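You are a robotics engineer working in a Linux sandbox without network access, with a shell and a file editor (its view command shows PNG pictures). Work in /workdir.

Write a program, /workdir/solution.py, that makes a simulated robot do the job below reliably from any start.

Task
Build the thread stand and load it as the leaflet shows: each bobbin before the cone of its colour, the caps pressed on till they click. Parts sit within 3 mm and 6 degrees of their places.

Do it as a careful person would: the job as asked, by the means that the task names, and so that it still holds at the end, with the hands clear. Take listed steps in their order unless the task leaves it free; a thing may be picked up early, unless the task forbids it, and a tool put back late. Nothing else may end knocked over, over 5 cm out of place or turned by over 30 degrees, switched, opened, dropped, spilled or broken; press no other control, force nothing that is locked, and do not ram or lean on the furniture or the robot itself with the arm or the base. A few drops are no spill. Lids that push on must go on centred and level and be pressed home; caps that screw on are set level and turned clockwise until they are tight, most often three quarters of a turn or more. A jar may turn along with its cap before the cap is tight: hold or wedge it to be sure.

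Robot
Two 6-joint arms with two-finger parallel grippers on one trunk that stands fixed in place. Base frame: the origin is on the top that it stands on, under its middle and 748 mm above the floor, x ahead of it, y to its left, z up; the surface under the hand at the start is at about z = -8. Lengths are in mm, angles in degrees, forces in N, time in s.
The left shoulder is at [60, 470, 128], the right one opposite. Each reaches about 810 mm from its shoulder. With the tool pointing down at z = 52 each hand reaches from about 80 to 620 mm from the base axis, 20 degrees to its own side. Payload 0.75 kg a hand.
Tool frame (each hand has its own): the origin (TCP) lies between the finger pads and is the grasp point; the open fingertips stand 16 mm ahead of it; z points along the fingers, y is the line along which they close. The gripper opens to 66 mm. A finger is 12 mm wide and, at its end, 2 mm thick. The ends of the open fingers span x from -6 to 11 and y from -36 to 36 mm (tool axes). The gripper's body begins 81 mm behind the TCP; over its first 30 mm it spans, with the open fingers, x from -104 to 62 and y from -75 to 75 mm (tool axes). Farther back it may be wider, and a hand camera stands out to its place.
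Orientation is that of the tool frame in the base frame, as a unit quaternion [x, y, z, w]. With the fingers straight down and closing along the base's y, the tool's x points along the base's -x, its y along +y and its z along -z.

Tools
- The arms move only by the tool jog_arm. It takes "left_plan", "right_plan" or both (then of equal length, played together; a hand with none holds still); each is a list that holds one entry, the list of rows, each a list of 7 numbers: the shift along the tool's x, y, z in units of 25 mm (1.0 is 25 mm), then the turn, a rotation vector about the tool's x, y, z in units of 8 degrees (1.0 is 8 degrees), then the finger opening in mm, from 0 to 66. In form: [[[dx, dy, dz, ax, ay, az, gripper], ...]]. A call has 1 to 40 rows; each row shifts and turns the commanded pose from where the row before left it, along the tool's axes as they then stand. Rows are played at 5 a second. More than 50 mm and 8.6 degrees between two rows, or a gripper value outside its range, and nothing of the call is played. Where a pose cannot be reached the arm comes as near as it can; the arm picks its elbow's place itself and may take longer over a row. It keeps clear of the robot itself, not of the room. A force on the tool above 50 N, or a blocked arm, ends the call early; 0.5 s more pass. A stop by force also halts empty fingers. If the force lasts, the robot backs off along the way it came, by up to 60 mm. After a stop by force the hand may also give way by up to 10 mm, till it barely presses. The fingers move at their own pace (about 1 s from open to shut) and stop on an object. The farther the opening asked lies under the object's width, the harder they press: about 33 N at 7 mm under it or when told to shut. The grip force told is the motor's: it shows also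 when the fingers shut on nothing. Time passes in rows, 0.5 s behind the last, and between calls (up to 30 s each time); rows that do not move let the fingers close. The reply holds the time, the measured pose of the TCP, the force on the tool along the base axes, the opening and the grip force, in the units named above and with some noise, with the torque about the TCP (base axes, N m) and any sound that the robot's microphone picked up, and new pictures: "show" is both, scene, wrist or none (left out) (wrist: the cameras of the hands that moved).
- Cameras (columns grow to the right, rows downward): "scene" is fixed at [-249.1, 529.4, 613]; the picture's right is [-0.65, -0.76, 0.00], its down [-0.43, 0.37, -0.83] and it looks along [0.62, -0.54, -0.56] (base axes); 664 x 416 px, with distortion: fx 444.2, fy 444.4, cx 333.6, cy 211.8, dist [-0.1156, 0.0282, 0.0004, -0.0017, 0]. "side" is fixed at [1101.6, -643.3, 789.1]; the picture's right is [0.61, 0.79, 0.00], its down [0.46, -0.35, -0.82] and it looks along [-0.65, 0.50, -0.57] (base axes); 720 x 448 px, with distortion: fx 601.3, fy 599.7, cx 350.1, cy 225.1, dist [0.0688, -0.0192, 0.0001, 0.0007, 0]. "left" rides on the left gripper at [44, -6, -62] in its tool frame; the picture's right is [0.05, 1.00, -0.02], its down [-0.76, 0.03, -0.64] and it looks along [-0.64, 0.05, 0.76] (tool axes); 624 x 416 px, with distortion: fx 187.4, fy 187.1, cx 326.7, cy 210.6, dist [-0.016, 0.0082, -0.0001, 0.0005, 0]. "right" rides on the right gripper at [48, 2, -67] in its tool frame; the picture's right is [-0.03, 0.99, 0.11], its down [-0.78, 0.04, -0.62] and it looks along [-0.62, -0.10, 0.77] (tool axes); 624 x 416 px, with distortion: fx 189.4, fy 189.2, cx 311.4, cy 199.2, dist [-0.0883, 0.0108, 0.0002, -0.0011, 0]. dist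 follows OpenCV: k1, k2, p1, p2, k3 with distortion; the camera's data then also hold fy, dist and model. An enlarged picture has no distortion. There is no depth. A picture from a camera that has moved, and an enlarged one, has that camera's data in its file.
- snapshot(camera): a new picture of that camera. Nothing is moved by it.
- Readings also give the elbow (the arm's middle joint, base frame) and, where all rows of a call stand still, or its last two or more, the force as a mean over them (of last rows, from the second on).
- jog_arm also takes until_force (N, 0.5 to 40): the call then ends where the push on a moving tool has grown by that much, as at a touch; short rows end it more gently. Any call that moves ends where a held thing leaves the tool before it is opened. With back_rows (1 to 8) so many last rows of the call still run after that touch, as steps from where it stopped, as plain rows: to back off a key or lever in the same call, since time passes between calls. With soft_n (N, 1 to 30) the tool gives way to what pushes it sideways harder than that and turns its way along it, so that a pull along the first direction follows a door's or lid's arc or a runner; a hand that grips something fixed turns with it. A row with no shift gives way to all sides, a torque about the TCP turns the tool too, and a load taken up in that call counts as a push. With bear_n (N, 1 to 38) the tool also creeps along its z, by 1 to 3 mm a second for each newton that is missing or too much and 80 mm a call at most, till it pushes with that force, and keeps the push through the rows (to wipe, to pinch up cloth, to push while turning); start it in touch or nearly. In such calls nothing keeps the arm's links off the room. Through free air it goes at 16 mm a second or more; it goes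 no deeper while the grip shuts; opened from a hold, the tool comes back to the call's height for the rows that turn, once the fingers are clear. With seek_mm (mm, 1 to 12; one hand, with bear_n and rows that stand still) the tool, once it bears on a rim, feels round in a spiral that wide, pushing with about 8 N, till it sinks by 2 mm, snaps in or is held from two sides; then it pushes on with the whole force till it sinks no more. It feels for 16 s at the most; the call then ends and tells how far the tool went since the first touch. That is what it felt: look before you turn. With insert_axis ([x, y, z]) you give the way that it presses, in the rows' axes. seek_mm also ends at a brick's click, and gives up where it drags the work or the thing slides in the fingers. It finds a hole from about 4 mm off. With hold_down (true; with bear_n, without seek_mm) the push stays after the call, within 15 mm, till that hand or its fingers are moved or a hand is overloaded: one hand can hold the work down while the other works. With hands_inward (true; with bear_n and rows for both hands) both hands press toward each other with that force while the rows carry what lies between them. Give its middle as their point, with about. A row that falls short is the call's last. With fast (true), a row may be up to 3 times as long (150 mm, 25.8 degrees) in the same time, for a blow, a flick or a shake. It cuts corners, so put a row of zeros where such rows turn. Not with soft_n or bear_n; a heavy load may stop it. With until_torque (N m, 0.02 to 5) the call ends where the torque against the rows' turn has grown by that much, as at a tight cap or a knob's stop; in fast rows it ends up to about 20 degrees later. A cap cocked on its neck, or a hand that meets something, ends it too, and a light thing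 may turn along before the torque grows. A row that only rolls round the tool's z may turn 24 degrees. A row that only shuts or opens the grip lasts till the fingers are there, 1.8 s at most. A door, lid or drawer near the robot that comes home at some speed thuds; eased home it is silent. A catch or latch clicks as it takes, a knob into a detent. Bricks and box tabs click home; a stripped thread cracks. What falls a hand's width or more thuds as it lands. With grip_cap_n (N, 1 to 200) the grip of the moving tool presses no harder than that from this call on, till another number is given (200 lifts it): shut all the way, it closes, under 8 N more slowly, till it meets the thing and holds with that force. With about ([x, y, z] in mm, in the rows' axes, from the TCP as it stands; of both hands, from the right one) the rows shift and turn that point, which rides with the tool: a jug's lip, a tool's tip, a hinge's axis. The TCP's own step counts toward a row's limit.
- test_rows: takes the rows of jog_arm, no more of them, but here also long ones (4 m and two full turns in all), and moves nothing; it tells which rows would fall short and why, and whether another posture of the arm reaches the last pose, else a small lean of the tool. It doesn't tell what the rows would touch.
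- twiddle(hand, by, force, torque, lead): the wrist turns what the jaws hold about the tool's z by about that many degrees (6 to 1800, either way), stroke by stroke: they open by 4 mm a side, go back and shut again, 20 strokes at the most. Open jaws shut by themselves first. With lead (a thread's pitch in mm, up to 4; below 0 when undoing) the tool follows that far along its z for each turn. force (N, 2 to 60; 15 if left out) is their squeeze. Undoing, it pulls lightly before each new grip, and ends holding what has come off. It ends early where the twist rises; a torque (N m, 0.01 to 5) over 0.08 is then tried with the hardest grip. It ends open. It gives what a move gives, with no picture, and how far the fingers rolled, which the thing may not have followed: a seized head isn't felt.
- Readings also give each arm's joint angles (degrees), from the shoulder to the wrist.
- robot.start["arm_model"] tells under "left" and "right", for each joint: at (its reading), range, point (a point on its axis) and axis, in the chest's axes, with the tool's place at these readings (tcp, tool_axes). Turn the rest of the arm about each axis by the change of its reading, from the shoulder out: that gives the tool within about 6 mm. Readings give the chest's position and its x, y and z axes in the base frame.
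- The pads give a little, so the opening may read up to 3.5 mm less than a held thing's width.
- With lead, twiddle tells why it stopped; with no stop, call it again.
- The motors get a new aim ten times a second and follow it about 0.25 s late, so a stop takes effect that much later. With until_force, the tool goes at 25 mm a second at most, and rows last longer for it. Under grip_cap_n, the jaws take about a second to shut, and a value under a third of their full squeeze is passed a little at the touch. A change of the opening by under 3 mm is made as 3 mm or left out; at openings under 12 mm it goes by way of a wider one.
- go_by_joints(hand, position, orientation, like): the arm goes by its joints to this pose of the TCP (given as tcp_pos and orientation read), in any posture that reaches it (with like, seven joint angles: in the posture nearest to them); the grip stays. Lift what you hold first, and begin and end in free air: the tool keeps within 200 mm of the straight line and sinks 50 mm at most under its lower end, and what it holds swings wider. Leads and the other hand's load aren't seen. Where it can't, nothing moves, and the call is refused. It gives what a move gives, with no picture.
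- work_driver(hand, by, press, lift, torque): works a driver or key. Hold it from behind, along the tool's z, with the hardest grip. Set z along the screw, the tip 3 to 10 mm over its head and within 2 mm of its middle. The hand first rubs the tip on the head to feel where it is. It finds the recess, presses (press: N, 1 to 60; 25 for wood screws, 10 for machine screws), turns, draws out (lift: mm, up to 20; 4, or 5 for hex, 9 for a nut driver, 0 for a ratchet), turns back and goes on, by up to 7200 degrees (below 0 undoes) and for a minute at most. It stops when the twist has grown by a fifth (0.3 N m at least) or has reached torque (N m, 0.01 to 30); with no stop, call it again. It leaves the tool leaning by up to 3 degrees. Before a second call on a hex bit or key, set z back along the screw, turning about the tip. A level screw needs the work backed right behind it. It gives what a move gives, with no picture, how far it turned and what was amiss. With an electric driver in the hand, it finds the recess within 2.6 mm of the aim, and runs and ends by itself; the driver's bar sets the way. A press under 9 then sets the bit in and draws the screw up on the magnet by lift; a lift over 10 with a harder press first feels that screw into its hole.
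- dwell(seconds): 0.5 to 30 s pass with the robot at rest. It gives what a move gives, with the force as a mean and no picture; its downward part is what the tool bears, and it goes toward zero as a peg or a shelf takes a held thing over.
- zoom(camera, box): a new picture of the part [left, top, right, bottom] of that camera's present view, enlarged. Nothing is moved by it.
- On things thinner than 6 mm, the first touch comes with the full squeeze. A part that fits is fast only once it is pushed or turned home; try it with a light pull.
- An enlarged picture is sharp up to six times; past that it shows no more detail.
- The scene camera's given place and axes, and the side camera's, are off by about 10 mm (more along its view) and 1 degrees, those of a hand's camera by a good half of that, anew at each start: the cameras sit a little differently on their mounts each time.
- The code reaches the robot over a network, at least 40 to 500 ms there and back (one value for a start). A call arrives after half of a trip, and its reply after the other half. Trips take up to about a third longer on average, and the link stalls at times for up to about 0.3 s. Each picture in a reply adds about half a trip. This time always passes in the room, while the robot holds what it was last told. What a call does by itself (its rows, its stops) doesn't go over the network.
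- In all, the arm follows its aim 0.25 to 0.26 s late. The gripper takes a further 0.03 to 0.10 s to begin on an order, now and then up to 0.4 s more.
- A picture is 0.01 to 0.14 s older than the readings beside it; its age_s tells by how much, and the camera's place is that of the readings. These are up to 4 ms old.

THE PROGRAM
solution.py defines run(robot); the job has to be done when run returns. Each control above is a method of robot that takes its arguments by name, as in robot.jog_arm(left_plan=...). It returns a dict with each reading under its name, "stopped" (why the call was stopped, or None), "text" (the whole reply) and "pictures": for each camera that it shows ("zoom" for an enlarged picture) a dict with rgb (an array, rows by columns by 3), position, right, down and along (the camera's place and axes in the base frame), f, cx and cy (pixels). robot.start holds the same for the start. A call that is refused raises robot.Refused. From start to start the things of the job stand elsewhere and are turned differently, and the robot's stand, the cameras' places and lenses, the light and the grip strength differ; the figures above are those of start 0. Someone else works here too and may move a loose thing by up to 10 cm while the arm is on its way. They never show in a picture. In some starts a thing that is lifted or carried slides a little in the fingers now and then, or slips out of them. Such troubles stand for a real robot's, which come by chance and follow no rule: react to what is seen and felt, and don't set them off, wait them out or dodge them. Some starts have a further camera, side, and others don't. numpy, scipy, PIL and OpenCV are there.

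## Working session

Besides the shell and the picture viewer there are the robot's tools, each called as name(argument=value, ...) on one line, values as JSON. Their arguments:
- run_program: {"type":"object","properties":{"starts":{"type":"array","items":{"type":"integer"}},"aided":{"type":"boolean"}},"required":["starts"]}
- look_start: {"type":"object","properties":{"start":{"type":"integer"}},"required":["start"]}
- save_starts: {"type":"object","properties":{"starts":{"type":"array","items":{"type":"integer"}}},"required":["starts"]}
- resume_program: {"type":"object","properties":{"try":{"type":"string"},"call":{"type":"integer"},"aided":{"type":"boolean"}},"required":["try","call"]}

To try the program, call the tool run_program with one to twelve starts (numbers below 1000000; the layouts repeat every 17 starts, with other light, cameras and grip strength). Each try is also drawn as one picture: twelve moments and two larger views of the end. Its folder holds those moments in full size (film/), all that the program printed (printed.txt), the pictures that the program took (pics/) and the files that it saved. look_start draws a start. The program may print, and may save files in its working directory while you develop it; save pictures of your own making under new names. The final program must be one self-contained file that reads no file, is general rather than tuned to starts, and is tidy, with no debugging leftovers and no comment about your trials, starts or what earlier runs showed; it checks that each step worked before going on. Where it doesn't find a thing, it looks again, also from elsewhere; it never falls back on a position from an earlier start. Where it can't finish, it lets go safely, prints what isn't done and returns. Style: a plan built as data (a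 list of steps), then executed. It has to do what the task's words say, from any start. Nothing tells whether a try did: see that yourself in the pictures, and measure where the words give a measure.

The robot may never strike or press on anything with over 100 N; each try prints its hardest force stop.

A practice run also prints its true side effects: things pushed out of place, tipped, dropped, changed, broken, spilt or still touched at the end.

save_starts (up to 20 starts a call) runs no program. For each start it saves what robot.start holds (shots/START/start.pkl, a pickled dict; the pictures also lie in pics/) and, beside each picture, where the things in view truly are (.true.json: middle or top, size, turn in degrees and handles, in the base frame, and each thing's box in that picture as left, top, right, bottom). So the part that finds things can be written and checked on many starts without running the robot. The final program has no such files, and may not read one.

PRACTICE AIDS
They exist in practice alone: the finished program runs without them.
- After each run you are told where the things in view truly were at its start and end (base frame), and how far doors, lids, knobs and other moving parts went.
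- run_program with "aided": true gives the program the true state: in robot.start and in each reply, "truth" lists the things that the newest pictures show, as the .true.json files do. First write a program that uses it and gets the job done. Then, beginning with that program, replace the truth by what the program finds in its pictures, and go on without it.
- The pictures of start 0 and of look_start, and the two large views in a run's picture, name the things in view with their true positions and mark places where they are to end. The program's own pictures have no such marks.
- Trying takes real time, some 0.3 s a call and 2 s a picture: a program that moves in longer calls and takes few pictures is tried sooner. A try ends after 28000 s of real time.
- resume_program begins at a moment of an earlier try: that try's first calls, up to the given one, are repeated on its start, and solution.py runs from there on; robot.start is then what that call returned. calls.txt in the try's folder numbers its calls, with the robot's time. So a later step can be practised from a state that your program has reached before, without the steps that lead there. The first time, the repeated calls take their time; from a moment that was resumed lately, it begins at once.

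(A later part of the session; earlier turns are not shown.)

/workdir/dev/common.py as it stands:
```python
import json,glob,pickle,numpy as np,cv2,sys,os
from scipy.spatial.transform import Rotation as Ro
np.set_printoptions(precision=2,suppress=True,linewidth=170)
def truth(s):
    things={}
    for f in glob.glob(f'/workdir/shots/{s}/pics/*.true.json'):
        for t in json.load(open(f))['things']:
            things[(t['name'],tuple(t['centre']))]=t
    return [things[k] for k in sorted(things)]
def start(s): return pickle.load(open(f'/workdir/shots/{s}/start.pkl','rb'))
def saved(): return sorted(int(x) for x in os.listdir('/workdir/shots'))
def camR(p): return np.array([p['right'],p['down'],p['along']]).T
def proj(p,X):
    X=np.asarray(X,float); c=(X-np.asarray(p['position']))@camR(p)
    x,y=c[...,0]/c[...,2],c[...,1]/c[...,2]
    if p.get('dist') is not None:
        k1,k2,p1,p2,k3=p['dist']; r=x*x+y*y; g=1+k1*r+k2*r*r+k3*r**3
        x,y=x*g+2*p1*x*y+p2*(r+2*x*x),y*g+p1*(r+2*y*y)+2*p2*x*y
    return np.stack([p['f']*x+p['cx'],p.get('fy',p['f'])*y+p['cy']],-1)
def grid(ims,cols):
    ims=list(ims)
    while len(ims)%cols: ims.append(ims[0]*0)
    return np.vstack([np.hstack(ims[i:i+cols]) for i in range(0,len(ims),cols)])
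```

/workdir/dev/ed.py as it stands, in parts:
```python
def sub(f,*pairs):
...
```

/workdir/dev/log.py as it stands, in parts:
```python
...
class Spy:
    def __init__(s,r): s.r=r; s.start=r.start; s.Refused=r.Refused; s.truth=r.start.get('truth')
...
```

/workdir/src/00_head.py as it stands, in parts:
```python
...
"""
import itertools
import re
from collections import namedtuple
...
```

```bash
cd /workdir && cat src/50_planner.py src/55_lookout.py
```

```text
# ---------------------------------------------------------------------------------- planning

# How each kind of part is gripped: its width, the heights on it that will do, how far ahead of
# the TCP the pads take it, and the tool's best tilt and its heading against it.
Hold = namedtuple("Hold", "width heights ahead tilt heading", defaults=[0])
HOLDS = {
    "bobbin": Hold(20.5, (6,), 12, 5),
    "pin": Hold(12, (76, 58, 44), 6, 10),
    "cone": Hold(36, (40, 50), 6, 15),
    "cap": Hold(26, (9,), 9, 5),
    "mast": Hold(14, (58,), 8, 35),
    "bar": Hold(18, (7,), 11, 5, 90),
}
Transfer = namedtuple("Transfer", "cost arm grasp pick opening")


def pointing(place, heading, tilt):
    """A tool pose: fingers down, then tilted toward the heading with the camera underneath."""
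    return shift(*place) @ turn("z", heading) @ turn("y", 180 - tilt)


def grasps(part, upright):
    """The ways to grip a part that is to end upright or not, as (cost, the tool's pose in its frame)."""
    hold = HOLDS[part.kind]
    for rank, height in enumerate(hold.heights):
        for tilt in range(-95, 96, 10):
            grasp = pointing(height * part.shape.scale * UP, hold.heading, tilt) @ shift(-3.5, 0, -hold.ahead)
            lowest = carry(grasp, list(FINGER.values()))[:, 2].min()
            rise = np.clip(2 - lowest, 0, 3)
            askew = tilt - hold.tilt if upright else abs(tilt) - 90
            yield 0.3 * rank + (askew / 45) ** 2, shift(z=rise) @ grasp


def stand_off(shape, grasp):
    """The step back, in the tool's frame, that takes the open fingers clear of a part."""
    return shift(z=-np.clip(26 - carry(inv(grasp), shape.corners)[:, 2].min(), 32, 60))


@cache
def hand(opening):
    """Points on the hand, in the tool's frame."""
    def box(xs, ys, zs):
        points = lattice(*(np.linspace(a, b, 2 + int(abs(b - a) / 18)) for a, b in (xs, ys, zs)))
        return points[((points == points.min(0)) | (points == points.max(0))).any(1)]

    finger = [line(FINGER[a], FINGER[b], 12)[:, :3] for a, b in (
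        ("tip_near", "knee_in"), ("tip_out", "knee_out"), ("tip_far", "root_far"), ("tip_far", "root_out"))]
    finger = np.vstack([*finger, *FINGER.values(), box((-27, 22), (7, 26), (-62, -46))]) + [0, opening / 2, 0]
    return np.vstack([finger, finger * [1, -1, 1], box((-22, 22), (-75, 75), (-100, -64)),
                      box((-38, 30), (-30, 30), (-235, -110)), box((-108, -45), (-24, 24), (-150, -103)),
                      box((36, 62), (-17, 17), (-82, -56))])


def risk(points, room, bodies):
    """For each body, 0 if all points have the room that they want and 1 at a touch; summed."""
    total, low, high = 0.0, points.min(0) - room.max(), points.max(0) + room.max()
    for body in bodies:
        corners = body.corners
        least, most = corners.min(0), corners.max(0)
        if (least > high).any() or (most < low).any():
            continue
        wanted = room + 3 * (body.shape.radius < 90)
        near = np.maximum(least - points, points - most).max(1) < wanted
        if near.any():
            total += max(1 - (body.clearance(points[near]) / wanted[near]).min(), 0) ** 2
    return total


def hand_risk(tools, opening, bodies, extra=0.0):
    """The risk for the hand at all these poses; its tips want less room than its body."""
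    points = hand(round(opening))
    room = extra + np.clip(3.4 - 0.12 * points[:, 2], 1.5, 13)
    return risk(np.vstack([carry(tool, points) for tool in tools]), np.tile(room, len(tools)), bodies)


def load_risk(tools, load, bodies, room):
    """The risk for a body that the hand holds at all these poses."""
    points = np.vstack([carry(tool @ load.pose, load.shape.points[::2]) for tool in tools])
    return risk(points, np.full(len(points), room), bodies)


def strain(arm, tools):
    """How awkward the worst of these poses is for the arm; infinite if one is out of reach."""
    worst = 0.0
    for tool in tools:
        joints = arm.posture(tool)
        if joints is None:
            return np.inf
        cramped = np.maximum(1 - np.abs(joints[:, None] - arm.limits).min(1) / 24, 0)
        worst = max(worst, 3 * cramped @ cramped + (joints[3] / 100) ** 2 + (joints[5] / 170) ** 2)
    return worst


def cheapest(options, surcharge, limit=np.inf):
    """The cheapest (cost, option) once the slow surcharge(option, leeway) is added to each cost."""
    best = (limit, None)
    for cost, option in sorted(options, key=lambda entry: entry[0]):
        if cost >= best[0]:
            break
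        extra, result = surcharge(option, best[0] - cost)
        if cost + extra < best[0]:
            best = (cost + extra, result)
    return best if best[1] is not None else (np.inf, None)


def price(danger):
    return 6 * danger if danger < 1 else np.inf


def spins(shape, pose):
    """The poses that are as good as this one for a part, being turned about its axis."""
    if not isinstance(shape, Lathe):
        return [pose, pose @ turn("z", 180)]
    if abs(pose[2, 2]) > 0.8:
        return [pose @ turn("z", spin) for spin in range(0, 360, 12)]
    ends = [pose] + [pose @ shift(z=shape.height) @ turn("x", 180)] * shape.reversible
    return [end @ turn("z", bearing(end[2]) + spin) for end in ends for spin in (0, 180, 20, -20, 160, 200)]


class Planner:
    """Chooses grips and routes that are within reach and touch nothing."""

    def __init__(self, scene, arms):
        self.scene, self.arms = scene, arms

    def stooping(self, tool):
        """The cost of bringing the hand's body low beside the tray, where other things lie about."""
        tray, body = self.scene.fixture("tray"), carry(tool, [(62, 0, -56), (-108, 0, -103)])
        heights = body[:, 2] - tray.middle[2]
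        beside = tray.clearance(body - heights[:, None] * UP) > 0
        return (beside * np.maximum(55 - heights, 0) ** 2).sum() / 400

    def picking(self, arm, part, pose, grasp, limit=np.inf):
        """The best (cost, (tool pose, opening)) for taking the part from this pose."""
        bodies, back = self.scene.obstacles(part), stand_off(part.shape, grasp)
        tools = [spun @ grasp for spun in spins(part.shape, pose)]
        costs = [strain(arm, [tool, tool @ back, shift(z=30) @ tool]) + self.stooping(tool) for tool in tools]
        options = [(cost + penalty, (tool, HOLDS[part.kind].width + slack))
                   for cost, tool in zip(costs, tools) for slack, penalty in ((20, 0), (10, 0.5))]

        def surcharge(option, _):
            tool, opening = option
            way = [tool, tool @ shift(z=back[2, 3] / 2), tool @ back, shift(z=25) @ tool]
            return price(hand_risk(way, opening, bodies)), option

        return cheapest(options, surcharge, limit)

    def placing(self, arm, part, pose, depth, grasp, limit=np.inf):
        """The best (cost, tool pose) for lowering the part to this pose from depth above it."""
        bodies, back = self.scene.obstacles(part), stand_off(part.shape, grasp)
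        tools = [spun @ grasp for spun in spins(part.shape, pose)]
        options = [(strain(arm, [shift(z=depth + 15) @ tool, tool, tool @ back]), tool) for tool in tools]

        def surcharge(tool, _):
            way = [tool, tool @ shift(z=back[2, 3] / 2), tool @ back]
            way += [shift(z=z) @ tool for z in np.arange(15, depth + 30, 20)]
            return price(hand_risk(way, HOLDS[part.kind].width + 10, bodies)), tool

        return cheapest(options, surcharge, limit)

    def transfer(self, part, start, goal, depth, limit=12.0):
        """The best way for one hand to take the part from start to goal, or None."""
        def surcharge(option, leeway_left):
            arm, grasp = option
            first, pick = self.picking(arm, part, start, grasp, leeway_left)
            if pick is None:
                return np.inf, None
            second, _ = self.placing(arm, part, goal, depth, grasp, leeway_left - first)
            return first + second, (arm, grasp, *pick)

        able = [arm for arm in self.arms
                if max(norm(pose[:3, 3] - arm.shoulder) for pose in (start, goal)) < arm.links.sum()]
        # To be lined up, the part's foot and the seat under it have to be in the camera's view.
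        options = [(cost + 6 * (depth > 0 and not arm.sees(carry(inv(grasp), -20 * UP))), (arm, grasp))
                   for cost, grasp in grasps(part, abs(goal[2, 2]) > 0.8) for arm in able]
        cost, best = cheapest(options, surcharge, limit)
        return best and Transfer(cost, *best)

    def rests(self, part, near):
        """Poses in which the part could be put down on the tray, as (cost, pose), roomy and near first."""
        scene, shape = self.scene, part.shape
        spots = carry(scene.calibration.tray(), scene.scale * lattice(spread(110, 20) - 20, spread(340, 20), [-PLATE]))
        others = [*scene.blockers(part), scene.fixture("rim")]
        room = np.min([body.clearance(spots + 3 * UP) for body in others], 0)
        costs = norm(spots - near, axis=1) / 300 + (np.maximum(70 - room, 0) / 30) ** 2
        leans = [(0, 0)] + [(shape.lying, yaw) for yaw in range(0, 360, 45)] * isinstance(shape, Lathe)
        for _ in range(3):
            best = costs.argmin()
            for lean, yaw in leans:
                pose = resting(shape, spots[best], lean, yaw)
                points = carry(pose, shape.points)
                unsteady = (lean == 0) == (part.kind in ("pin", "mast"))
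                if risk(points, np.full(len(points), 6.0), others) == 0:
                    yield costs[best] + 3 * unsteady, pose
            costs[norm(spots - spots[best], axis=1) < 70] = np.inf

    def relay(self, part, goal, depth, limit):
        """A pose to put the part down in for a better grip, and the transfer to it; or None."""
        def surcharge(rest, leeway_left):
            onward = self.transfer(part, rest, goal, depth, min(leeway_left, 8))
            righting = rest[2, 2] - part.pose[2, 2] > 0.5
            later = onward.cost if onward else 8 if righting else np.inf
            first = self.transfer(part, part.pose, rest, 0, leeway_left - later)
            return (first.cost + later, (rest, first)) if first else (np.inf, None)

        return cheapest(self.rests(part, goal[:3, 3]), surcharge, limit)[1]

    @staticmethod
    def raised(arm, tool, height):
        """The posture for the tool lifted to a height, and drawn in as far as its reach needs."""
        lift = max(height - tool[2, 3], 0)
        inward = unit((arm.shoulder - tool[:3, 3]) * [1, 1, 0])
        postures = (arm.posture(shift(*lift * (UP + pull * inward)) @ tool) for pull in (0, 0.3, 0.6, 1, -0.5))
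        return next((joints for joints in postures if joints is not None), None)

    def route(self, arm, goal, load=None):
        """Postures that lead to the goal over the lowest clear way; load is a body in the hand."""
        end, bodies = arm.posture(goal), self.scene.obstacles()
        if end is None:
            raise Trouble("the place is out of reach")

        def surcharge(height, _):
            way = [arm.joints, self.raised(arm, arm.tool(), height), self.raised(arm, goal, height), end]
            way = [joints for joints in way if joints is not None]
            tools = [arm.tool(joints) for a, b in zip(way, way[1:])
                     for joints in np.linspace(a, b, 2 + int(np.abs(b - a) @ [0.5, 0.4, 0.3, 0.1, 0.1, 0.1]))]
            across = [arm.tool(joints) for joints in np.linspace(way[1], way[-2], 30)]
            danger = hand_risk(tools, arm.opening, bodies) + hand_risk(across, arm.opening, bodies, 14)
            if load:
                danger += load_risk(tools, load, bodies, 5) + load_risk(across, load, bodies, 24)
            return 10 * danger, way[1:]

        lowest = min(arm.tool()[2, 3], goal[2, 3])
        return cheapest([(lift / 150, lowest + lift) for lift in range(0, 260, 25)], surcharge)[1]
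# ----------------------------------------------------------------------------- looking about

# The left hand's views of the stand for calibration: place, heading, tilt and finger opening.
CALIBRATION_VIEWS = [
    ((0, 150, 210), -75, 0, 66), ((-130, 60, 190), -20, 5, 50), ((20, 190, 145), -110, 15, 66),
    ((-50, 60, 120), -60, 22, 40), ((-110, 230, 145), -60, 35, 66), ((10, 150, 170), -135, -10, 66),
    ((-90, 130, 220), -45, 0, 66), ((-120, 10, 160), -5, 10, 50), ((0, 100, 150), -90, 10, 66),
]
# The places, in the tray's frame, that a survey looks at: first a quick round, then a thorough one.
QUICK_ROUND = [(x, y) for y in (320, -320) for x in (-110, -20, 70, 190)]
THOROUGH_ROUND = [(x, y) for y in (420, 230, 60, -60, -230, -420) for x in (-130, 30, 190)
                  if x < 190 or abs(y) > 200]


def around(points, margin):
    """Points that enclose the given ones with a margin."""
    return (np.reshape(points, (-1, 1, 3)) + margin * np.vstack([np.eye(3), -np.eye(3)])).reshape(-1, 3)


class Workshop:
    """Both arms and what they know of the table: moving about, calibrating and finding things."""

    def __init__(self, robot):
        self.calibration = Calibration()
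        self.arms = [Arm(robot, name, self.calibration) for name in ("left", "right")]
        self.scene = self.planner = None
        self.busy = None        # the arm that is not parked

    @staticmethod
    def parking(arm):
        return pointing((270, arm.side * 420, 230), -arm.side * 12, 0)

    def travel(self, arm, goal, load=None):
        """Takes a hand to a pose in free air, once the other one is out of the way."""
        if self.busy is not arm:
            self.park()
        self.busy = arm
        arm.follow(self.planner.route(arm, goal, load) if self.planner else [arm.posture(goal)])

    def park(self):
        if self.busy:
            self.travel(self.busy, self.parking(self.busy))
            self.busy = None

    def calibrate(self):
        """Finds the stand and learns each arm's errors from it. Gives the (arm, picture) pairs."""
        calibration, stand, seen = self.calibration, kit(1.0)["stand"], []
        for arm in self.arms:
            count = 0
            for (x, y, z), heading, tilt, opening in CALIBRATION_VIEWS:
                tool = calibration.stand() @ pointing((x, arm.side * y, z), arm.side * heading, tilt)
                if count == 6 or arm.posture(tool) is None:
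                    continue
                arm.order = opening
                self.travel(arm, tool)
                picture = arm.look()
                arm.observe_fingers(picture)
                starts = [inv(picture.pose) @ guess for guess in plate_guesses(picture, calibration.stand())]
                poses = (arm.observe(picture, stand, calibration.stand, 8, 0.75, start=start)
                         for start in [None] * (count > 2) + starts)
                pose = next((pose for pose in poses if pose is not None), None)
                if pose is None:
                    continue
                seen.append((arm, picture, pose))
                count += 1
                if count % 3 == 0:      # the first views were weighed at a poor estimate
                    calibration.forget()
                    for other, picture, pose in seen:
                        other.observe_fingers(other.register(picture))
                        other.observe(picture, stand, calibration.stand, 2, 0.7, start=pose)
            note("calibrated", arm.name, count, calibration.state[:4], calibration.errors(arm.index)[:6])
            if count < 3:
                raise Trouble("the stand is not found")
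        calibration.centre_tray()
        calibration.fix_scale()
        self.scene = Scene(calibration)
        self.planner = Planner(self.scene, self.arms)
        return [(arm, picture) for arm, picture, _ in seen]

    def view(self, points, height, bias=0.0, slant=25.0, arm=None, load=None):
        """Takes a picture of the points from a height over the stand's top. Gives (arm, picture).

        The camera looks away from its arm's shoulder, turned by the bias as far as it can.
        """
        place, options = points.mean(0), []
        eye_z = self.calibration.stand()[2, 3] + height
        for hand_used, swing, tilt in itertools.product([arm] if arm else self.arms, spread(100, 20), (0, 15, 30)):
            heading = bearing(place - hand_used.shoulder) + swing
            steep = max(slant, tilt + 20)
            eye = place + (eye_z - place[2]) * carry(turn("z", heading), (-np.tan(np.radians(steep)), 0, 1))
            tool = pointing(eye, heading, tilt) @ shift(*-hand_used.lens_pose()[:3, 3])
            cost = ((swing - bias) / 60) ** 2 + abs(tilt + 25 - slant) / 30 + 0.3 * (hand_used is not self.busy)
            options.append((cost + strain(hand_used, [tool]), (hand_used, tool)))
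        obstacles = self.scene.obstacles()
        _, best = cheapest(options, lambda option, _: (price(hand_risk(option[1:], 66, obstacles, 15)), option))
        if best is None:
            raise Trouble("no hand can look there")
        arm, tool = best
        if not load:
            arm.order = 66
        self.travel(arm, tool, load)
        return arm, arm.look(points)

    def survey(self, places, bias, views=()):
        """Looks at these places on and beside the tray. Gives the pictures."""
        scene, calibration, views = self.scene, self.calibration, list(views)
        for x, y in places:
            area = carry(calibration.tray(), lattice((x - 90, x + 120), (y - 170, y + 170), (-25, 30)))
            with contextlib.suppress(Trouble):
                views.append(self.view(area, 245, bias * np.sign(y), 20))
        for arm, picture in views:
            arm.observe(picture, scene.shapes["landmarks"], calibration.tray, 5, 0.6, [scene.fixture("stand")])
        return [arm.register(picture) for arm, picture in views]

    def identify(self, pictures, tiles, kinds):
        """Finds lost parts of these kinds in the pictures; what is doubtful gets a close look."""
        scene, refuted = self.scene, []

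        def claimant(sighting):
            return next((part for part in scene.parts if part.pose is None and part.kind == sighting.kind
                         and part.colour in sighting.colours), None)

        found = []
        for tipped, least in ((False, 0.62), (True, 0.48)):
            found += scene.sightings({part.kind for part in scene.parts if part.pose is None} & kinds,
                                     pictures, tiles, tipped)
            found.sort(key=lambda sighting: -sighting.support)
            while found and found[0].support > least and len(refuted) < 6:
                sighting = found.pop(0)
                body = Body(scene.shapes[sighting.kind], sighting.pose)
                if not claimant(sighting) or scene.taken(sighting) or any(
                        kind == sighting.kind and norm(middle - body.middle) < 5 and axis @ body.pose[:3, 2] > 0.98
                        for kind, middle, axis in refuted):
                    continue
                first = sighting.support
                if sighting.support < 0.76 or tipped:
                    with contextlib.suppress(Trouble):
                        _, picture = self.view(around(body.corners, 22), 190, -30)
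                        sighting = scene.judge(sighting.kind, sighting.pose, [picture], 14)
                if sighting.support > 0.64 and claimant(sighting) and not scene.taken(sighting):
                    note("found", claimant(sighting), first, sighting.support, (inv(self.calibration.tray()) @ sighting.pose)[:3, 3], sighting.pose[2, 2])
                    claimant(sighting).pose = sighting.pose
                else:
                    note("refuted", sighting.kind, first, sighting.support, sighting.colours, (inv(self.calibration.tray()) @ sighting.pose)[:3, 3], sighting.pose[2, 2])
                    refuted.append((sighting.kind, body.middle, body.pose[:3, 2]))

    def take_stock(self, views):
        """Finds all the parts."""
        scene, pictures = self.scene, self.survey(QUICK_ROUND, 25, views)
        self.identify(pictures, scene.tiles((-150, -90), (-30, 30)), {"bar"})
        sides = np.vstack([scene.tiles((-200, 330), ys) for ys in ((130, 520), (-520, -130))])
        self.identify(pictures, sides, set(HOLDS) - {"bar"})
        self.search()

    def search(self, near=None):
        """Finds lost parts again: first near a place, then all over the table."""
        scene = self.scene
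        rounds = [(THOROUGH_ROUND, bias, (-260, 340), (-570, 570)) for bias in (-15, 40)]
        if near is not None:
            x, y, _ = carry(inv(self.calibration.tray()), near)
            rounds.insert(0, ([(x - 50, y), (x + 50, y)], 0, (x - 150, x + 150), (y - 150, y + 150)))
        for places, bias, xs, ys in rounds:
            if all(part.pose is not None for part in scene.parts):
                break
            note("search", len(places), [str(part) for part in scene.parts if part.pose is None])
            pictures = self.survey(places, bias)
            if len(places) == 2:
                pictures += self.survey(places[:1], 50)
            scene.forget_moved(pictures)
            self.identify(pictures, scene.tiles(xs, ys), set(HOLDS))

    def find_stand(self, arm=None, load=None):
        """Finds the stand again, which may have been moved."""
        calibration, stand = self.calibration, self.scene.fixture("stand")
        for bias in (0, 40, -40):
            arm, picture = self.view(around(stand.corners, 80), 280, bias, 28, arm, load)
            match = seek(picture, stand, 120, 30)
            note("find stand", match.support, offset(inv(stand.pose) @ match.pose))
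            if match.support > 0.55:
                calibration.loosen_stand(50)
                arm.observe(picture, stand.shape, calibration.stand, 4, 0.5, start=inv(picture.pose) @ match.pose)
                return
        raise Trouble("the stand is not found")

    def read_leaflet(self):
        """The stations' colours, left to right, as the leaflet's view from above shows them."""
        scene, leaflet = self.scene, self.scene.leaflet
        for y, bias in ((-80, -25), (40, -40), (-180, -10), (-80, -45)):
            area = carry(self.calibration.tray(), lattice((160, 230), (y - 150, y + 150), (-28, 55)))
            _, picture = self.view(area, 200, bias, 45, self.arms[1])
            match = seek(picture, leaflet, 140, 24)
            note("leaflet", match.support, match.count, offset(inv(leaflet.pose) @ match.pose))
            if match.support < 0.7 or match.count < 100:
                continue
            scene.leaflet = Body(leaflet.shape, match.pose)
            discs = [scene.scale * carry(DRAWING, ring(6.5, 0, 12, PEG_X, y)[:, :3]) for y in PITCH]
            colours = [paint([picture], carry(match.pose, disc))[-1] for disc in discs]
            note("leaflet", colours)
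            if sorted(colours) == sorted(COLOURS):
                return colours
        raise Trouble("the leaflet cannot be read")
```

```bash
cd /workdir && cat src/60_job.py; cat dev/build.sh dev/log.py dev/lp.py
```

```text
# --------------------------------------------------------------------------------------- job

# A step seats one part: its foot's place on the stand, how far it slides home, the pushes (N) to
# try on it, and the body that it goes on or into, with that body's place.
Step = namedtuple("Step", "kind colour seat depth pushes target target_place")


def build_plan(colours):
    """The leaflet's steps, for the stations' colours from left to right."""
    stations, light, firm, origin = list(zip(colours, PITCH)), (3, 12), (10, 22, 32), (0, 0, 0)
    mast = (SOCKET_X, 0, SOCKET - 20)
    return [
        *(Step("bobbin", colour, (PEG_X, y, 0), 14, light, "peg", (PEG_X, y, 0)) for colour, y in stations),
        *(Step("pin", "grey", (HOLE_X, y, -14), 14, firm, "stand", origin) for y in PITCH[::-1]),
        *(Step("cone", colour, (HOLE_X, y, 4), 80, light, "pin", (HOLE_X, y, -14)) for colour, y in stations),
        *(Step("cap", "grey", (HOLE_X, y, 71), 13, (18, 30, 38), "pin", (HOLE_X, y, -14)) for y in PITCH[::-1]),
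        Step("mast", "steel", mast, 20, firm, "socket", origin),
        Step("bar", "teal", (SOCKET_X, 0, SOCKET + 68), 14, firm, "mast", mast),
    ]


def aligned(shape, pose, like):
    """The part's pose, turned about its axis as near to another as its shape allows."""
    if pose[:3, 2] @ like[:3, 2] < 0 and shape.reversible:
        pose = pose @ shift(z=shape.height) @ turn("x", 180)
    spin = bearing((inv(pose) @ like)[:3, 1]) - 90
    return pose @ turn("z", spin if isinstance(shape, Lathe) else 180 * round(spin / 180))


class Handling:
    """One hand's dealing with one part, from taking it to letting it go."""

    def __init__(self, workshop, part, transfer):
        self.workshop, self.scene, self.calibration = workshop, workshop.scene, workshop.calibration
        self.part, self.arm, self.transfer = part, transfer.arm, transfer
        self.load = Body(part.shape, inv(transfer.grasp))       # the part in the tool's frame
        self.width = HOLDS[part.kind].width * self.scene.scale

    @property
    def held(self):
        return Body(self.part.shape, self.arm.tool() @ self.load.pose)

    def close_in(self, tools, point):
        """Goes through these poses in turn, steering a point of the tool."""
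        self.arm.glide(*tools[:2])
        for start, goal in zip(tools[1:], tools[2:]):
            note("      off", (carry(self.arm.tool(), point) - carry(start, point)))
            self.arm.steer(start, goal, point)

    def pick(self):
        """Takes the part after a last look at it, and lifts it."""
        arm, part, (_, _, grasp, planned, opening) = self.arm, self.part, self.transfer
        back = stand_off(part.shape, grasp)
        arm.order = opening
        self.workshop.travel(arm, planned @ back)
        sighting = self.scene.judge(part.kind, part.pose, [arm.look(around(part.body.corners, 18))], 14, part)
        note("pick", part, arm.name, self.transfer.cost, sighting.support, offset(inv(part.pose) @ sighting.pose)[:3], "tilt", 180 - angle(grasp[:3, 2], UP), grasp[2, 0] < 0)
        if sighting.support < 0.58 or part.colour not in sighting.colours:
            raise Trouble("it is not where it was seen")
        part.pose = sighting.pose
        tool = aligned(part.shape, part.pose, planned @ inv(grasp)) @ grasp
        self.close_in([tool @ shift(z=-gap) for gap in (-back[2, 3] - 4, 15, 6, 0)], PADS)
        note("  at", offset(inv(tool) @ arm.tool())[:3])
        arm.grip(0)
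        if abs(arm.opening + 1.5 - self.width) > 4.5:
            note("  width", arm.opening, self.width)
            arm.grip(opening)
            arm.glide(tool @ back)
            raise Trouble("the fingers missed it")
        part.pose = None
        arm.glide(shift(z=30) @ arm.tool())

    def measure(self, picture):
        """Finds the part in the fingers, where it may have slid or swung. Tells if it showed."""
        (shape, pose), tool = self.held, self.arm.tool()
        pads, blockers = tool @ shift(*PADS), self.scene.blockers()
        picture.fingers = Body(fingers(self.arm.opening + 4), picture.fingers.pose)
        slides, found = lattice(spread(20, 1), [0], spread(24, 1)), []
        for swing in spread(30, 200 / shape.radius):
            swung = pads @ turn("y", swing) @ inv(pads) @ pose
            moves = slides @ tool[:3, :3].T
            scores = scan([picture], Body(shape, swung), moves, 0.8, blockers)
            scores -= 0.002 * (norm(slides, axis=1) + abs(swing))
            found.append((scores.max(), shift(*moves[scores.argmax()]) @ swung))
        starts = [pose] + [start for _, start in sorted(found, key=lambda entry: -entry[0])[:3]]
        doubt = leeway(2, 0.5, 2, 0.7, 2, 0.7)
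        matches = [fit(picture, Body(shape, start), pads, doubt, 2.5, blockers) for start in starts]
        best = max(matches, key=lambda match: match.support + 0.03 * (match is matches[0]))
        note("  load", best.support, best.count, offset(inv(pose) @ best.pose))
        if best.support > 0.65:
            self.load = Body(shape, inv(tool) @ best.pose)
        return best.support > 0.65

    def placing(self, pose, depth):
        """The tool's pose for putting the part there as it is now held."""
        _, tool = self.workshop.planner.placing(self.arm, self.part, pose, depth, inv(self.load.pose))
        if tool is None:
            raise Trouble("the hand cannot put it there")
        return tool

    def line_up(self, step, other_side):
        """Holds the part beside its seat and measures both. Gives the seat's pose, or None."""
        arm, scene, calibration = self.arm, self.scene, self.calibration
        depth, obstacles = step.depth * scene.scale, scene.obstacles()
        over = shift(z=depth + 20) @ self.placing(calibration.stand() @ scene.scaled(*step.seat), depth)

        def awkwardness(tool):
            way = [shift(z=z) @ tool for z in (0, 25, 50)] + [over]
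            return strain(arm, [tool]) + 5 * (hand_risk(way, arm.opening, obstacles, 4)
                                              + load_risk(way, self.load, obstacles, 8))

        sides = [(sign * (1 - 2 * other_side) * 0.2, sign * (self.width / 2 + 16)) for sign in (-1, 1)]
        options = [(cost, over @ shift(y=y)) for cost, y in sides + [(0.8, 0)]]
        self.workshop.travel(arm, min(options, key=lambda entry: entry[0] + awkwardness(entry[1]))[1], self.load)

        calibration.loosen_stand(1.5)
        before = calibration.stand()
        picture, blockers = arm.look(), [self.held, *scene.blockers()[1:]]
        stand_seen = any(arm.observe(picture, scene.shapes["stand"], calibration.stand, reach, 0.7, blockers)
                         is not None for reach in (4, 12))
        seat = calibration.stand() @ scene.scaled(*step.seat)
        mouth = carry(seat, depth * UP)
        near = self.held.corners if step.kind != "bar" else around(self.held.middle, 35)
        picture = arm.look(np.vstack([around(near, 10), around([mouth, mouth - 20 * UP], 18)]))
        load_seen = self.measure(picture)
        target = Body(scene.shapes[step.target], calibration.stand() @ scene.scaled(*step.target_place))
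        blockers = [body for body in scene.blockers()[1:]
                    if body.shape is not target.shape or norm(body.middle - target.middle) > 5]
        match = fit(picture, target, shift(*mouth), leeway(1, 1, 1, 0.3, 0.3, 0.3), 3, [self.held, *blockers])
        note("  target", match.support, match.count, match.step[:3], "stand", stand_seen, offset(inv(before) @ calibration.stand())[[0, 1, 5]])
        if match.support > 0.6:
            seat = shift(*match.step[:3]) @ seat
        elif not stand_seen:
            self.workshop.find_stand(arm, self.load)
            return None
        return seat if load_seen and angle(self.held.pose[:3, 2], UP) < 8 else None

    def enter(self, seat, depth):
        """Lowers the part into the mouth of its seat. Gives the tool's pose for seating it, or None."""
        arm, foot = self.arm, self.load.pose[:3, 3]
        goal = aligned(self.part.shape, seat, self.held.pose) @ inv(self.load.pose)
        tools = [shift(z=depth + gap) @ goal for gap in (21, 12, 8, 5, 2.5, -10)]
        self.close_in(tools[:-1], foot)
        before = self.held.pose[:3, 3] - seat[:3, 3] - depth * UP
        arm.steer(*tools[-2:], foot, 2)
        note("  peck", before, self.held.pose[:3, 3] - seat[:3, 3] - depth * UP, arm.force)
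        if self.held.pose[2, 3] - seat[2, 3] > depth - 5:
            arm.glide(shift(z=22) @ arm.tool())
            return None
        tools = [shift(z=z) @ goal for z in np.linspace(depth - 10, -0.5, 2 + int(depth / 30))]
        for start, end in zip(tools, tools[1:]):
            arm.steer(start, end, foot, 5)
        return goal

    def miss(self, seat):
        """Looks how far the held part is off its seat, sideways and upward."""
        self.measure(self.arm.look(around(self.held.corners, 15)))
        x, y, z = self.held.pose[:3, 3] - seat[:3, 3]
        note("  miss", np.array([x, y, z]), angle(self.held.pose[:3, 2], UP))
        return np.hypot(x, y), z

    def seat(self, step):
        """Puts the held part on its seat, pushes it home and lets go."""
        arm, depth = self.arm, step.depth * self.scene.scale
        for attempt, (x, y) in enumerate([(0, 0)] * 3 + list(ring(1.5, 0, 5)[[0, 2, 4, 1, 3], :2])):
            seat = self.line_up(step, attempt % 2)
            arm.clicked = False
            if seat is None or self.enter(shift(x, y) @ seat, depth) is None:
                continue
            aside, high = self.miss(seat)
            if aside < 5 and high < 9:
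                break
            arm.glide(shift(z=depth + 15) @ arm.tool())
        else:
            raise Trouble("it does not go onto its seat")
        for force in step.pushes:
            arm.press(self.load.pose[:3, 3], force)
            if arm.clicked or step.kind != "cap" and self.held.pose[2, 3] - seat[2, 3] < 2.5:
                break
        note("  home", self.held.pose[:3, 3] - seat[:3, 3], arm.clicked)
        self.part.seat = self.scene.scaled(*step.seat)
        self.let_go()

    def put_down(self, rest):
        """Sets the held part down in this pose."""
        tool = self.placing(rest, 0)
        self.workshop.travel(self.arm, shift(z=30) @ tool, self.load)
        self.measure(self.arm.look(around(self.held.corners, 15)))
        tool = aligned(self.part.shape, rest, self.held.pose) @ inv(self.load.pose)
        self.close_in([shift(z=gap) @ tool for gap in (24, 12, 4, -1.5)], PADS)
        self.part.pose = rest
        self.let_go()

    def let_go(self):
        self.arm.grip(self.width + 11)
        self.arm.glide(self.arm.tool() @ stand_off(self.part.shape, inv(self.load.pose)))


class Job(Workshop):
    """Carries out the steps, each until it is seen to have worked."""

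    def choose(self, step):
        """The part for a step, the transfer for it, and the pose to put it down in on the way, or None."""
        scene, planner = self.scene, self.planner
        seat = self.calibration.stand() @ scene.scaled(*step.seat)
        parts = [part for part in scene.parts if (part.kind, part.colour) == (step.kind, step.colour)
                 and part.seat is None and part.pose is not None]
        if not parts:
            self.search()
            raise Trouble("it is not found")
        best, limit = None, 12.0
        for part in sorted(parts, key=lambda part: -part.pose[2, 2]):
            transfer = planner.transfer(part, part.pose, seat, step.depth, limit)
            if transfer:
                best, limit = (part, transfer, None), transfer.cost
        for part in parts if limit > 5 else ():
            relay = planner.relay(part, seat, step.depth, limit - 0.5 if best else 20)
            if relay:
                return part, relay[1], relay[0]
        if best is None:
            raise Trouble("no hand can bring it")
        return best

    def sits(self, part, picture):
        """Whether the picture shows the part on its seat."""
        seat = self.calibration.stand() @ part.seat
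        sighting = self.scene.judge(part.kind, seat, [picture], 5, part)
        miss = offset(inv(seat) @ sighting.pose)
        note("  sits", part, sighting.support, miss)
        return sighting.support > 0.55 and norm(miss[:2]) < 4.5 and abs(miss[2]) < 4.5

    def recover(self, handling):
        """After a mishap: frees the hand, draws it back and finds the part again."""
        arm, part = handling.arm, handling.part
        near = handling.held.middle if part.pose is None else part.body.middle
        for _, rest in sorted(self.planner.rests(part, near), key=lambda entry: entry[0]):
            with contextlib.suppress(Trouble):
                if arm.holding:
                    handling.put_down(rest)
                    return
        arm.grip(max(arm.order, handling.width + 11))
        part.pose = part.seat = None
        self.search(near)

    def carry_out(self, step):
        """Makes one try at a step. Tells whether the part now sits."""
        part, transfer, rest = self.choose(step)
        handling = Handling(self, part, transfer)
        try:
            handling.pick()
            if rest is not None:
                note("  relay", (inv(self.calibration.tray()) @ rest)[:3, 2:].T.ravel())
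                handling.put_down(rest)
                return False
            handling.seat(step)
            if not self.sits(part, transfer.arm.look(around(Body(part.shape, self.calibration.stand() @ part.seat).corners, 18))):
                raise Trouble("it does not sit on its seat")
        except Trouble as trouble:
            note("TROUBLE", part, trouble)
            self.recover(handling)
            raise
        return True


def run(robot):
    job = Job(robot)
    views = job.calibrate()
    plan = build_plan(job.read_leaflet())
    job.take_stock(views)
    for step in plan:
        for _ in range(5):
            try:
                if job.carry_out(step):
                    break
            except Trouble as trouble:
                print(f"{step.colour} {step.kind}: {trouble}"[:90])
        else:
            print("not done", step[:3])
    job.park()
#!/bin/bash
# build.sh [lib|dev files...] -> solution.py ; always also dev/sol.py (library only). note(...) lines are dev only.
cd /workdir
python3 - "$@" <<'PY'
import glob,sys,re
t='\n\n\n'.join(open(f).read().strip('\n') for f in sorted(glob.glob('src/*.py')))+'\n'
open('dev/sol.py','w').write(t+'def note(*a): pass\n')
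if not sys.argv[1:]: open('solution.py','w').write(re.sub(r'(?m)^ *note\(.*\n','',t))
elif sys.argv[1:]!=['lib']: open('solution.py','w').write(t+''.join('\n\n'+open('dev/'+f).read() for f in sys.argv[1:]))
PY
# ---- dev logging
import pickle, time, traceback
np.set_printoptions(precision=1,suppress=True,linewidth=190)
LOG=[]; OUT=open('o.txt','w'); STATE={'calls':0,'t':0,'p':0}
def fmt(v):
    if isinstance(v,np.ndarray) and v.ndim==1: return '['+' '.join('%.1f'%x for x in v)+']'
    return '%.2f'%v if isinstance(v,(float,np.floating)) else str(v)
def note(*a): print('[%d p%d]'%(STATE['calls'],STATE['p']-1),*map(fmt,a),file=OUT,flush=True)
say=note
class Spy:
    def __init__(s,r): s.r=r; s.start=r.start; s.Refused=r.Refused; s.truth=r.start.get('truth')
    def __getattr__(s,n):
        def f(**k):
            z=getattr(s.r,n)(**k); STATE['calls']+=1; STATE['t']=z.get('time',STATE['t']); s.last=z
            if z.get('truth'): s.truth=z['truth']
            if n not in('zoom','snapshot'):
                ex=[l for l in z['text'].split('\n') if not l.startswith(('left_','right_','time','chest','stops so far')) and 'joints allow' not in l]
                if ex: note('   !!',[e[:160] for e in ex])
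            return z
        return f
_look=Arm.look
def look(s,*a,**k):
    p=_look(s,*a,**k); d=dict(s.robot.last['pictures']['zoom']); d['rgb']=cv2.imencode('.png',d['rgb'])[1]
    p.no=STATE['p']; STATE['p']+=1; sc=STATE['job'].scene
    LOG.append(dict(kind='pic',no=p.no,call=STATE['calls'],hand=s.name,data=d,pose=p.pose,joints=p.joints,opening=s.opening,lens_pose=s.lens_pose(),state=s.calibration.state.copy(),cov=s.calibration.covariance.copy(),scale=s.calibration.scale,truth=s.robot.truth,tag=traceback.extract_stack()[-2].name,fits=[],parts=sc and [(q.pose,q.seat) for q in sc.parts],leaflet=sc and sc.leaflet.pose))
    p.entry=LOG[-1]
    return p
Arm.look=look
_play=Arm.play
def play(s,aims,**k):
    try: return _play(s,aims,**k)
    finally: LOG.append(dict(kind='move',call=STATE['calls'],hand=s.name,aim=s.inverse(aims[-1]),joints=s.joints,force=s.force,torque=s.robot.last.get(s.name+'_wrist_torque'),opening=s.opening,order=s.order,rows=len(aims),lead=s.lead.copy(),rising=s.rising.copy(),tags=[f.name for f in traceback.extract_stack()[-6:-1]]))
Arm.play=play
_fit=fit
def fit(picture,body,pivot,covariance,reach,blockers=(),start=None):
    m=_fit(picture,body,pivot,covariance,reach,blockers,start)
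    if hasattr(picture,'entry') and picture.no==STATE['p']-1 and len(picture.entry['fits'])<5:
        sc=STATE['job'].scene; name=sc and next((n for n,v in sc.shapes.items() if v is body.shape),None)
        picture.entry['fits'].append(dict(px=picture.outline(Body(body.shape,m.pose),blockers)[1],support=m.support,name=name,pose=m.pose,start=body.pose,cam=picture.pose))
    return m
_init=Job.__init__
def init(s,r): STATE['job']=s; _init(s,r)
Job.__init__=init
_run=run
def run(robot):
    robot=Spy(robot); LOG.append(dict(kind='start',r=dict(robot.start)))
    try: _run(robot)
    finally: note('end cpu %.0f t %.0f'%(time.process_time(),STATE['t'])); pickle.dump(LOG,open('log.pkl','wb'))
# helpers for logged pictures
from common import *
import sol
from sol import *
def load(run):
    d=glob.glob(f'/workdir/runs/{run}*')
    return pickle.load(open(sorted(d)[0]+'/log.pkl','rb'))
def pics(L): return [e for e in L if e['kind']=='pic']
def pic(e):
    d=dict(e['data']); d['rgb']=cv2.imdecode(d['rgb'],1)
    p=Picture(d); p.read=p.pose; p.pose=e['pose']; p.joints=e['joints']; p.fingers=Body(fingers(e['opening']),inv(e['lens_pose'])); return p
def bgr(p): return np.ascontiguousarray(np.uint8(np.clip(p.rgb,0,255))[:,:,::-1])
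def label(im,t):
    im=np.ascontiguousarray(im); cv2.putText(im,t,(3,14),0,.45,(0,0,0),3);cv2.putText(im,t,(3,14),0,.45,(0,255,255),1); return im
class FakeRobot:
    def __init__(s,start): s.start=start
def rig(L):
    cal=Calibration(); r=FakeRobot(L[0]['r']); return cal,{n:Arm(r,n,cal) for n in('left','right')}
def draw(im,p,body,col=(0,0,255),k=1,blockers=()):
    px=p.outline(body,blockers)[1]
    for u,v in px: cv2.circle(im,(int((u+.5)*k*16-8),int((v+.5)*k*16-8)),14,col,-1,cv2.LINE_AA,4)
    return im
def big(p,k): return cv2.resize(bgr(p),None,fx=k,fy=k,interpolation=cv2.INTER_CUBIC)
def tri(obs):
    A=np.zeros((3,3));b=np.zeros(3)
    for p,uv in obs:
        d=unit(p.rays(np.array([uv],float))[0]); M=np.eye(3)-np.outer(d,d); A+=M; b+=M@p.eye
    return np.linalg.solve(A,b)
def onz(p,uv,z):
    d=p.rays(np.array([uv],float))[0]; return p.eye+d*(z-p.eye[2])/d[2]
def standpose(e): return shift(*e['state'][:3])@turn('z',e['state'][3])
RUNS=[f'011_start{s}' for s in range(102,111)]+[f'012_start{s}' for s in range(111,119)]
def recal(L):
    E=pics(L); cal,A=rig(L); st=E[-1]['state']; st=st.copy() if len(st)==48 else np.r_[st[:5],st[[0,1,3]],st[5:]]; cal.state=st.copy(); stand=kit(1)['stand']; lm=furnishings(1)['landmarks']; o=''
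    for e in E:
        if e['tag'] not in('cal','survey'): continue
        a=A[e['hand']]; p=a.register(pic(e))
        if e['tag']=='cal': a.observe_fingers(p)
        o+=' '+'.S'[a.observe(p,stand,cal.stand,4,.7) is not None]+'.T'[a.observe(p,lm,cal.tray,5,.6,[Body(stand,cal.stand())]) is not None]
    cal.note=o
    return cal,A
def crop(p,px,w,t=''):
    c=(px.min(0)+px.max(0))/2; k=w/(np.ptp(px,axis=0).max()*1.25)
    M=np.array([[-k,0,w/2+k*c[0]],[0,-k,w/2+k*c[1]]]); im=cv2.warpAffine(bgr(p),M,(w,w),flags=cv2.INTER_CUBIC); im=np.uint8(255*(im/255.)**.7)
    for u,v in px@M[:,:2].T+M[:,2]: cv2.circle(im,(int(u*16),int(v*16)),20,(255,255,0),-1,cv2.LINE_AA,4)
    return label(im,t)
```

```bash
cd /workdir && cat dev/ed.py dev/v.py dev/t9.py dev/common.py
```

```text
def sub(f,*pairs):
    f='/workdir/src/'+f if not f.startswith('/') else f
    import glob; f=glob.glob(f+'*')[0]; t=open(f).read()
    for a,b in zip(pairs[::2],pairs[1::2]):
        if isinstance(a,tuple):
            i=t.index(a[0]); j=t.index(a[1],i+1) if a[1] else len(t); t=t[:i]+b+t[j:]
        else:
            assert t.count(a)==1,(t.count(a),a); t=t.replace(a,b)
    open(f,'w').write(t)
# v.py cols width run:no,no ... -> /tmp/a.png (logged pictures, upright, with fitted outlines)
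from lp import *
cols,w=int(sys.argv[1]),int(sys.argv[2]); ims=[]
for arg in sys.argv[3:]:
    r,nos=arg.split(':'); r=r.replace('/','_start') ; E=pics(load(r))
    for n in nos.split(','):
        e=E[int(n)]; im=bgr(pic(e))
        if im.mean()<90: im=np.uint8(255*(im/255.)**.6)
        for f,c in zip(e['fits'],[(0,0,255),(0,255,0),(255,0,255),(255,255,0),(0,255,255)]):
            for u,v in f['px']: cv2.circle(im,(int(u*16),int(v*16)),18,c,-1,cv2.LINE_AA,4)
        im=cv2.resize(im[::-1,::-1],(w,w*2//3),interpolation=cv2.INTER_AREA)
        ims.append(label(im,f"{r[9:]} p{n} {e['tag']} "+' '.join('%.2f'%f['support'] for f in e['fits'])))
cv2.imwrite('/tmp/a.png',grid(ims,cols))
from t2 import *
def one(run):
    L,cal,A,sc,P=setup(run); t0=time.time()
    if not P['leaflet']: return run
    p=P['leaflet'][0]; m=seek(p,sc.leaflet,140,24)
    discs=[sc.scale*carry(DRAWING,ring(6.5,0,12,PEG_X,y)[:,:3]) for y in PITCH]
    return f"{run[-3:]} {time.time()-t0:.0f}s {m.support:.2f} {m.count} {offset(inv(sc.leaflet.pose)@m.pose).round(0)} {[paint([p],carry(m.pose,d))[-1] for d in discs]}"
for o in Pool(2).imap(one,RUNS): print(o)
import json,glob,pickle,numpy as np,cv2,sys,os
from scipy.spatial.transform import Rotation as Ro
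np.set_printoptions(precision=2,suppress=True,linewidth=170)
def truth(s):
    things={}
    for f in glob.glob(f'/workdir/shots/{s}/pics/*.true.json'):
        for t in json.load(open(f))['things']:
            things[(t['name'],tuple(t['centre']))]=t
    return [things[k] for k in sorted(things)]
def start(s): return pickle.load(open(f'/workdir/shots/{s}/start.pkl','rb'))
def saved(): return sorted(int(x) for x in os.listdir('/workdir/shots'))
def camR(p): return np.array([p['right'],p['down'],p['along']]).T
def proj(p,X):
    X=np.asarray(X,float); c=(X-np.asarray(p['position']))@camR(p)
    x,y=c[...,0]/c[...,2],c[...,1]/c[...,2]
    if p.get('dist') is not None:
        k1,k2,p1,p2,k3=p['dist']; r=x*x+y*y; g=1+k1*r+k2*r*r+k3*r**3
        x,y=x*g+2*p1*x*y+p2*(r+2*x*x),y*g+p1*(r+2*y*y)+2*p2*x*y
    return np.stack([p['f']*x+p['cx'],p.get('fy',p['f'])*y+p['cy']],-1)
def grid(ims,cols):
    ims=list(ims)
    while len(ims)%cols: ims.append(ims[0]*0)
    return np.vstack([np.hstack(ims[i:i+cols]) for i in range(0,len(ims),cols)])
```

```bash
cd /workdir/dev && cat t2.py && python3 - <<'E'
from ed import sub
sub('00','import itertools\n','import contextlib\nimport itertools\n')
sub('/workdir/dev/lp.py',"    def __init__(s,start): s.start=start\n","    def __init__(s,start): s.start=start\n    def go_by_joints(s,**k): pass\n")
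E
./build.sh log.py && timeout 550 python3 t9.py
```

```text
from lp import *
import time
from multiprocessing import Pool
cv2.setNumThreads(1)
KIND={'rod':'mast'}
def setup(run):
    L=load(run); cal,A=recal(L); cal.fix_scale(); sc=Scene(cal)
    P={t:[A[e['hand']].register(pic(e)) for e in pics(L) if e['tag']==t] for t in('cal','survey','leaflet')}
    return L,cal,A,sc,P
def one(run):
    L,cal,A,sc,P=setup(run); t0=time.time(); T=truth(int(run[-3:])%17); b=[t for t in T if 'base' in t['name']][0]
    W=cal.stand()@inv(shift(*b['centre'][:2],b['centre'][2]-22*sc.scale)@turn('z',b['yaw']+90))
    pp=P['survey']+P['cal']; log=[]; J=sc.judge
    def judge(kind,pose,pictures):
        r=J(kind,pose,pictures); log.append((kind,r,r.colours)); return r
    sc.judge=judge
    tiles=np.vstack([sc.tiles((-200,330),(130,520)),sc.tiles((-200,330),(-520,-130))])
    small=[p for p in sc.parts if p.kind!='bar']
    sc.find(small,pp,tiles,.7); t1=time.time(); sc.find(sc.parts[-1:],pp,sc.tiles((-150,-90),(-30,30)),.7); sc.find(small,pp,tiles,.55,True); t2=time.time()
    o=f'{run} {t1-t0:.0f}+{t2-t1:.0f}s missing {[str(p) for p in sc.parts if p.pose is None]}'; worst=[]
    for t in T:
        k=t['name'].split()[-1]; k=KIND.get(k,k)
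        if k=='base': continue
        c=carry(W,t['centre']); d=[p.body.middle-c for p in sc.parts if p.pose is not None and p.kind==k and (p.colour in t['name'] or p.colour not in COLOURS)]
        e=min(d,key=norm) if d else np.full(3,99.)
        if norm(e[:2])>7 or abs(e[2])>3: worst.append((t['name'],e.round(1)))
    o+=f' {cal.note.count("T")}T size {cal.scale*290-b["size"][0]:.1f} {offset(inv(cal.stand())@cal.tray())[[0,1,5]]} off {worst}\n    '
    for k in('bobbin','cone','pin','cap','mast','bar'):
        mids=np.array([p.body.middle for p in sc.parts if p.pose is not None]); good=[s.support for kk,s,c in log for p in sc.parts if p.pose is s.pose and kk==k]
        bad=[(s.support,c[-1]) for kk,s,c in log if kk==k and (k not in('pin','cap') or 'grey' in c) and norm((mids-carry(s.pose,sc.shapes[k].middle))[:,:2],axis=1).min()>22]
        m=max(bad+[(0,'')]); o+=f'{k} {min(good+[9]):.2f}/{m[0]:.2f}{m[1][:3]}  '
    return o
if __name__=='__main__':
    for o in Pool(2).imap(one,[r for r in RUNS if len(sys.argv)<2 or r[-3:] in sys.argv]): print(o,flush=True)
102 0s 0.98 169 [-5. -1.  2.  0.  2.  0.] ['red', 'yellow', 'green', 'blue']
103 0s 0.43 169 [-17. -21.  -1.  -1.   1.  -2.] ['red', 'yellow', 'green', 'blue']
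104 0s 0.20 169 [ 1. -7.  0.  0.  0.  6.] ['red', 'yellow', 'yellow', 'yellow']
105 0s 0.50 170 [ 1. -3. -0. -0.  0. -0.] ['red', 'yellow', 'green', 'blue']
106 0s 0.85 167 [-6. -2.  1. -0.  1. -1.] ['red', 'yellow', 'green', 'blue']
107 0s 0.35 170 [10. -9. -0. -0.  0. -4.] ['red', 'yellow', 'green', 'blue']
108 0s 0.97 129 [17. 54.  1. -0.  1. 12.] ['grey', 'yellow', 'green', 'blue']
109 0s 0.88 170 [ 1. -1.  3.  1.  1.  1.] ['red', 'yellow', 'green', 'blue']
110 0s 0.63 169 [ 6. -3.  0. -0.  0.  0.] ['red', 'yellow', 'green', 'blue']
111 0s 0.63 153 [ 5. -3. -1. -1.  0. -1.] ['red', 'yellow', 'green', 'blue']
112 0s 0.43 170 [ 2. -4.  1.  0.  1.  1.] ['red', 'yellow', 'green', 'blue']
113 0s 0.79 165 [14. 27.  1.  1. -0.  3.] ['red', 'yellow', 'green', 'blue']
114 0s 0.78 170 [-4. -2.  2.  0.  2.  1.] ['red', 'yellow', 'green', 'blue']
115 0s 0.47 170 [ 7. -4.  1.  0.  1.  0.] ['red', 'yellow', 'green', 'yellow']
116 0s 0.50 170 [-7. -3. -1. -0. -0. -0.] ['red', 'yellow', 'green', 'blue']
117 0s 0.87 169 [-3. -2.  1. -1.  1. -1.] ['red', 'yellow', 'green', 'blue']
118 0s 0.47 170 [ 11. -22.   0.  -0.   0.   0.] ['red', 'yellow', 'green', 'blue']
```

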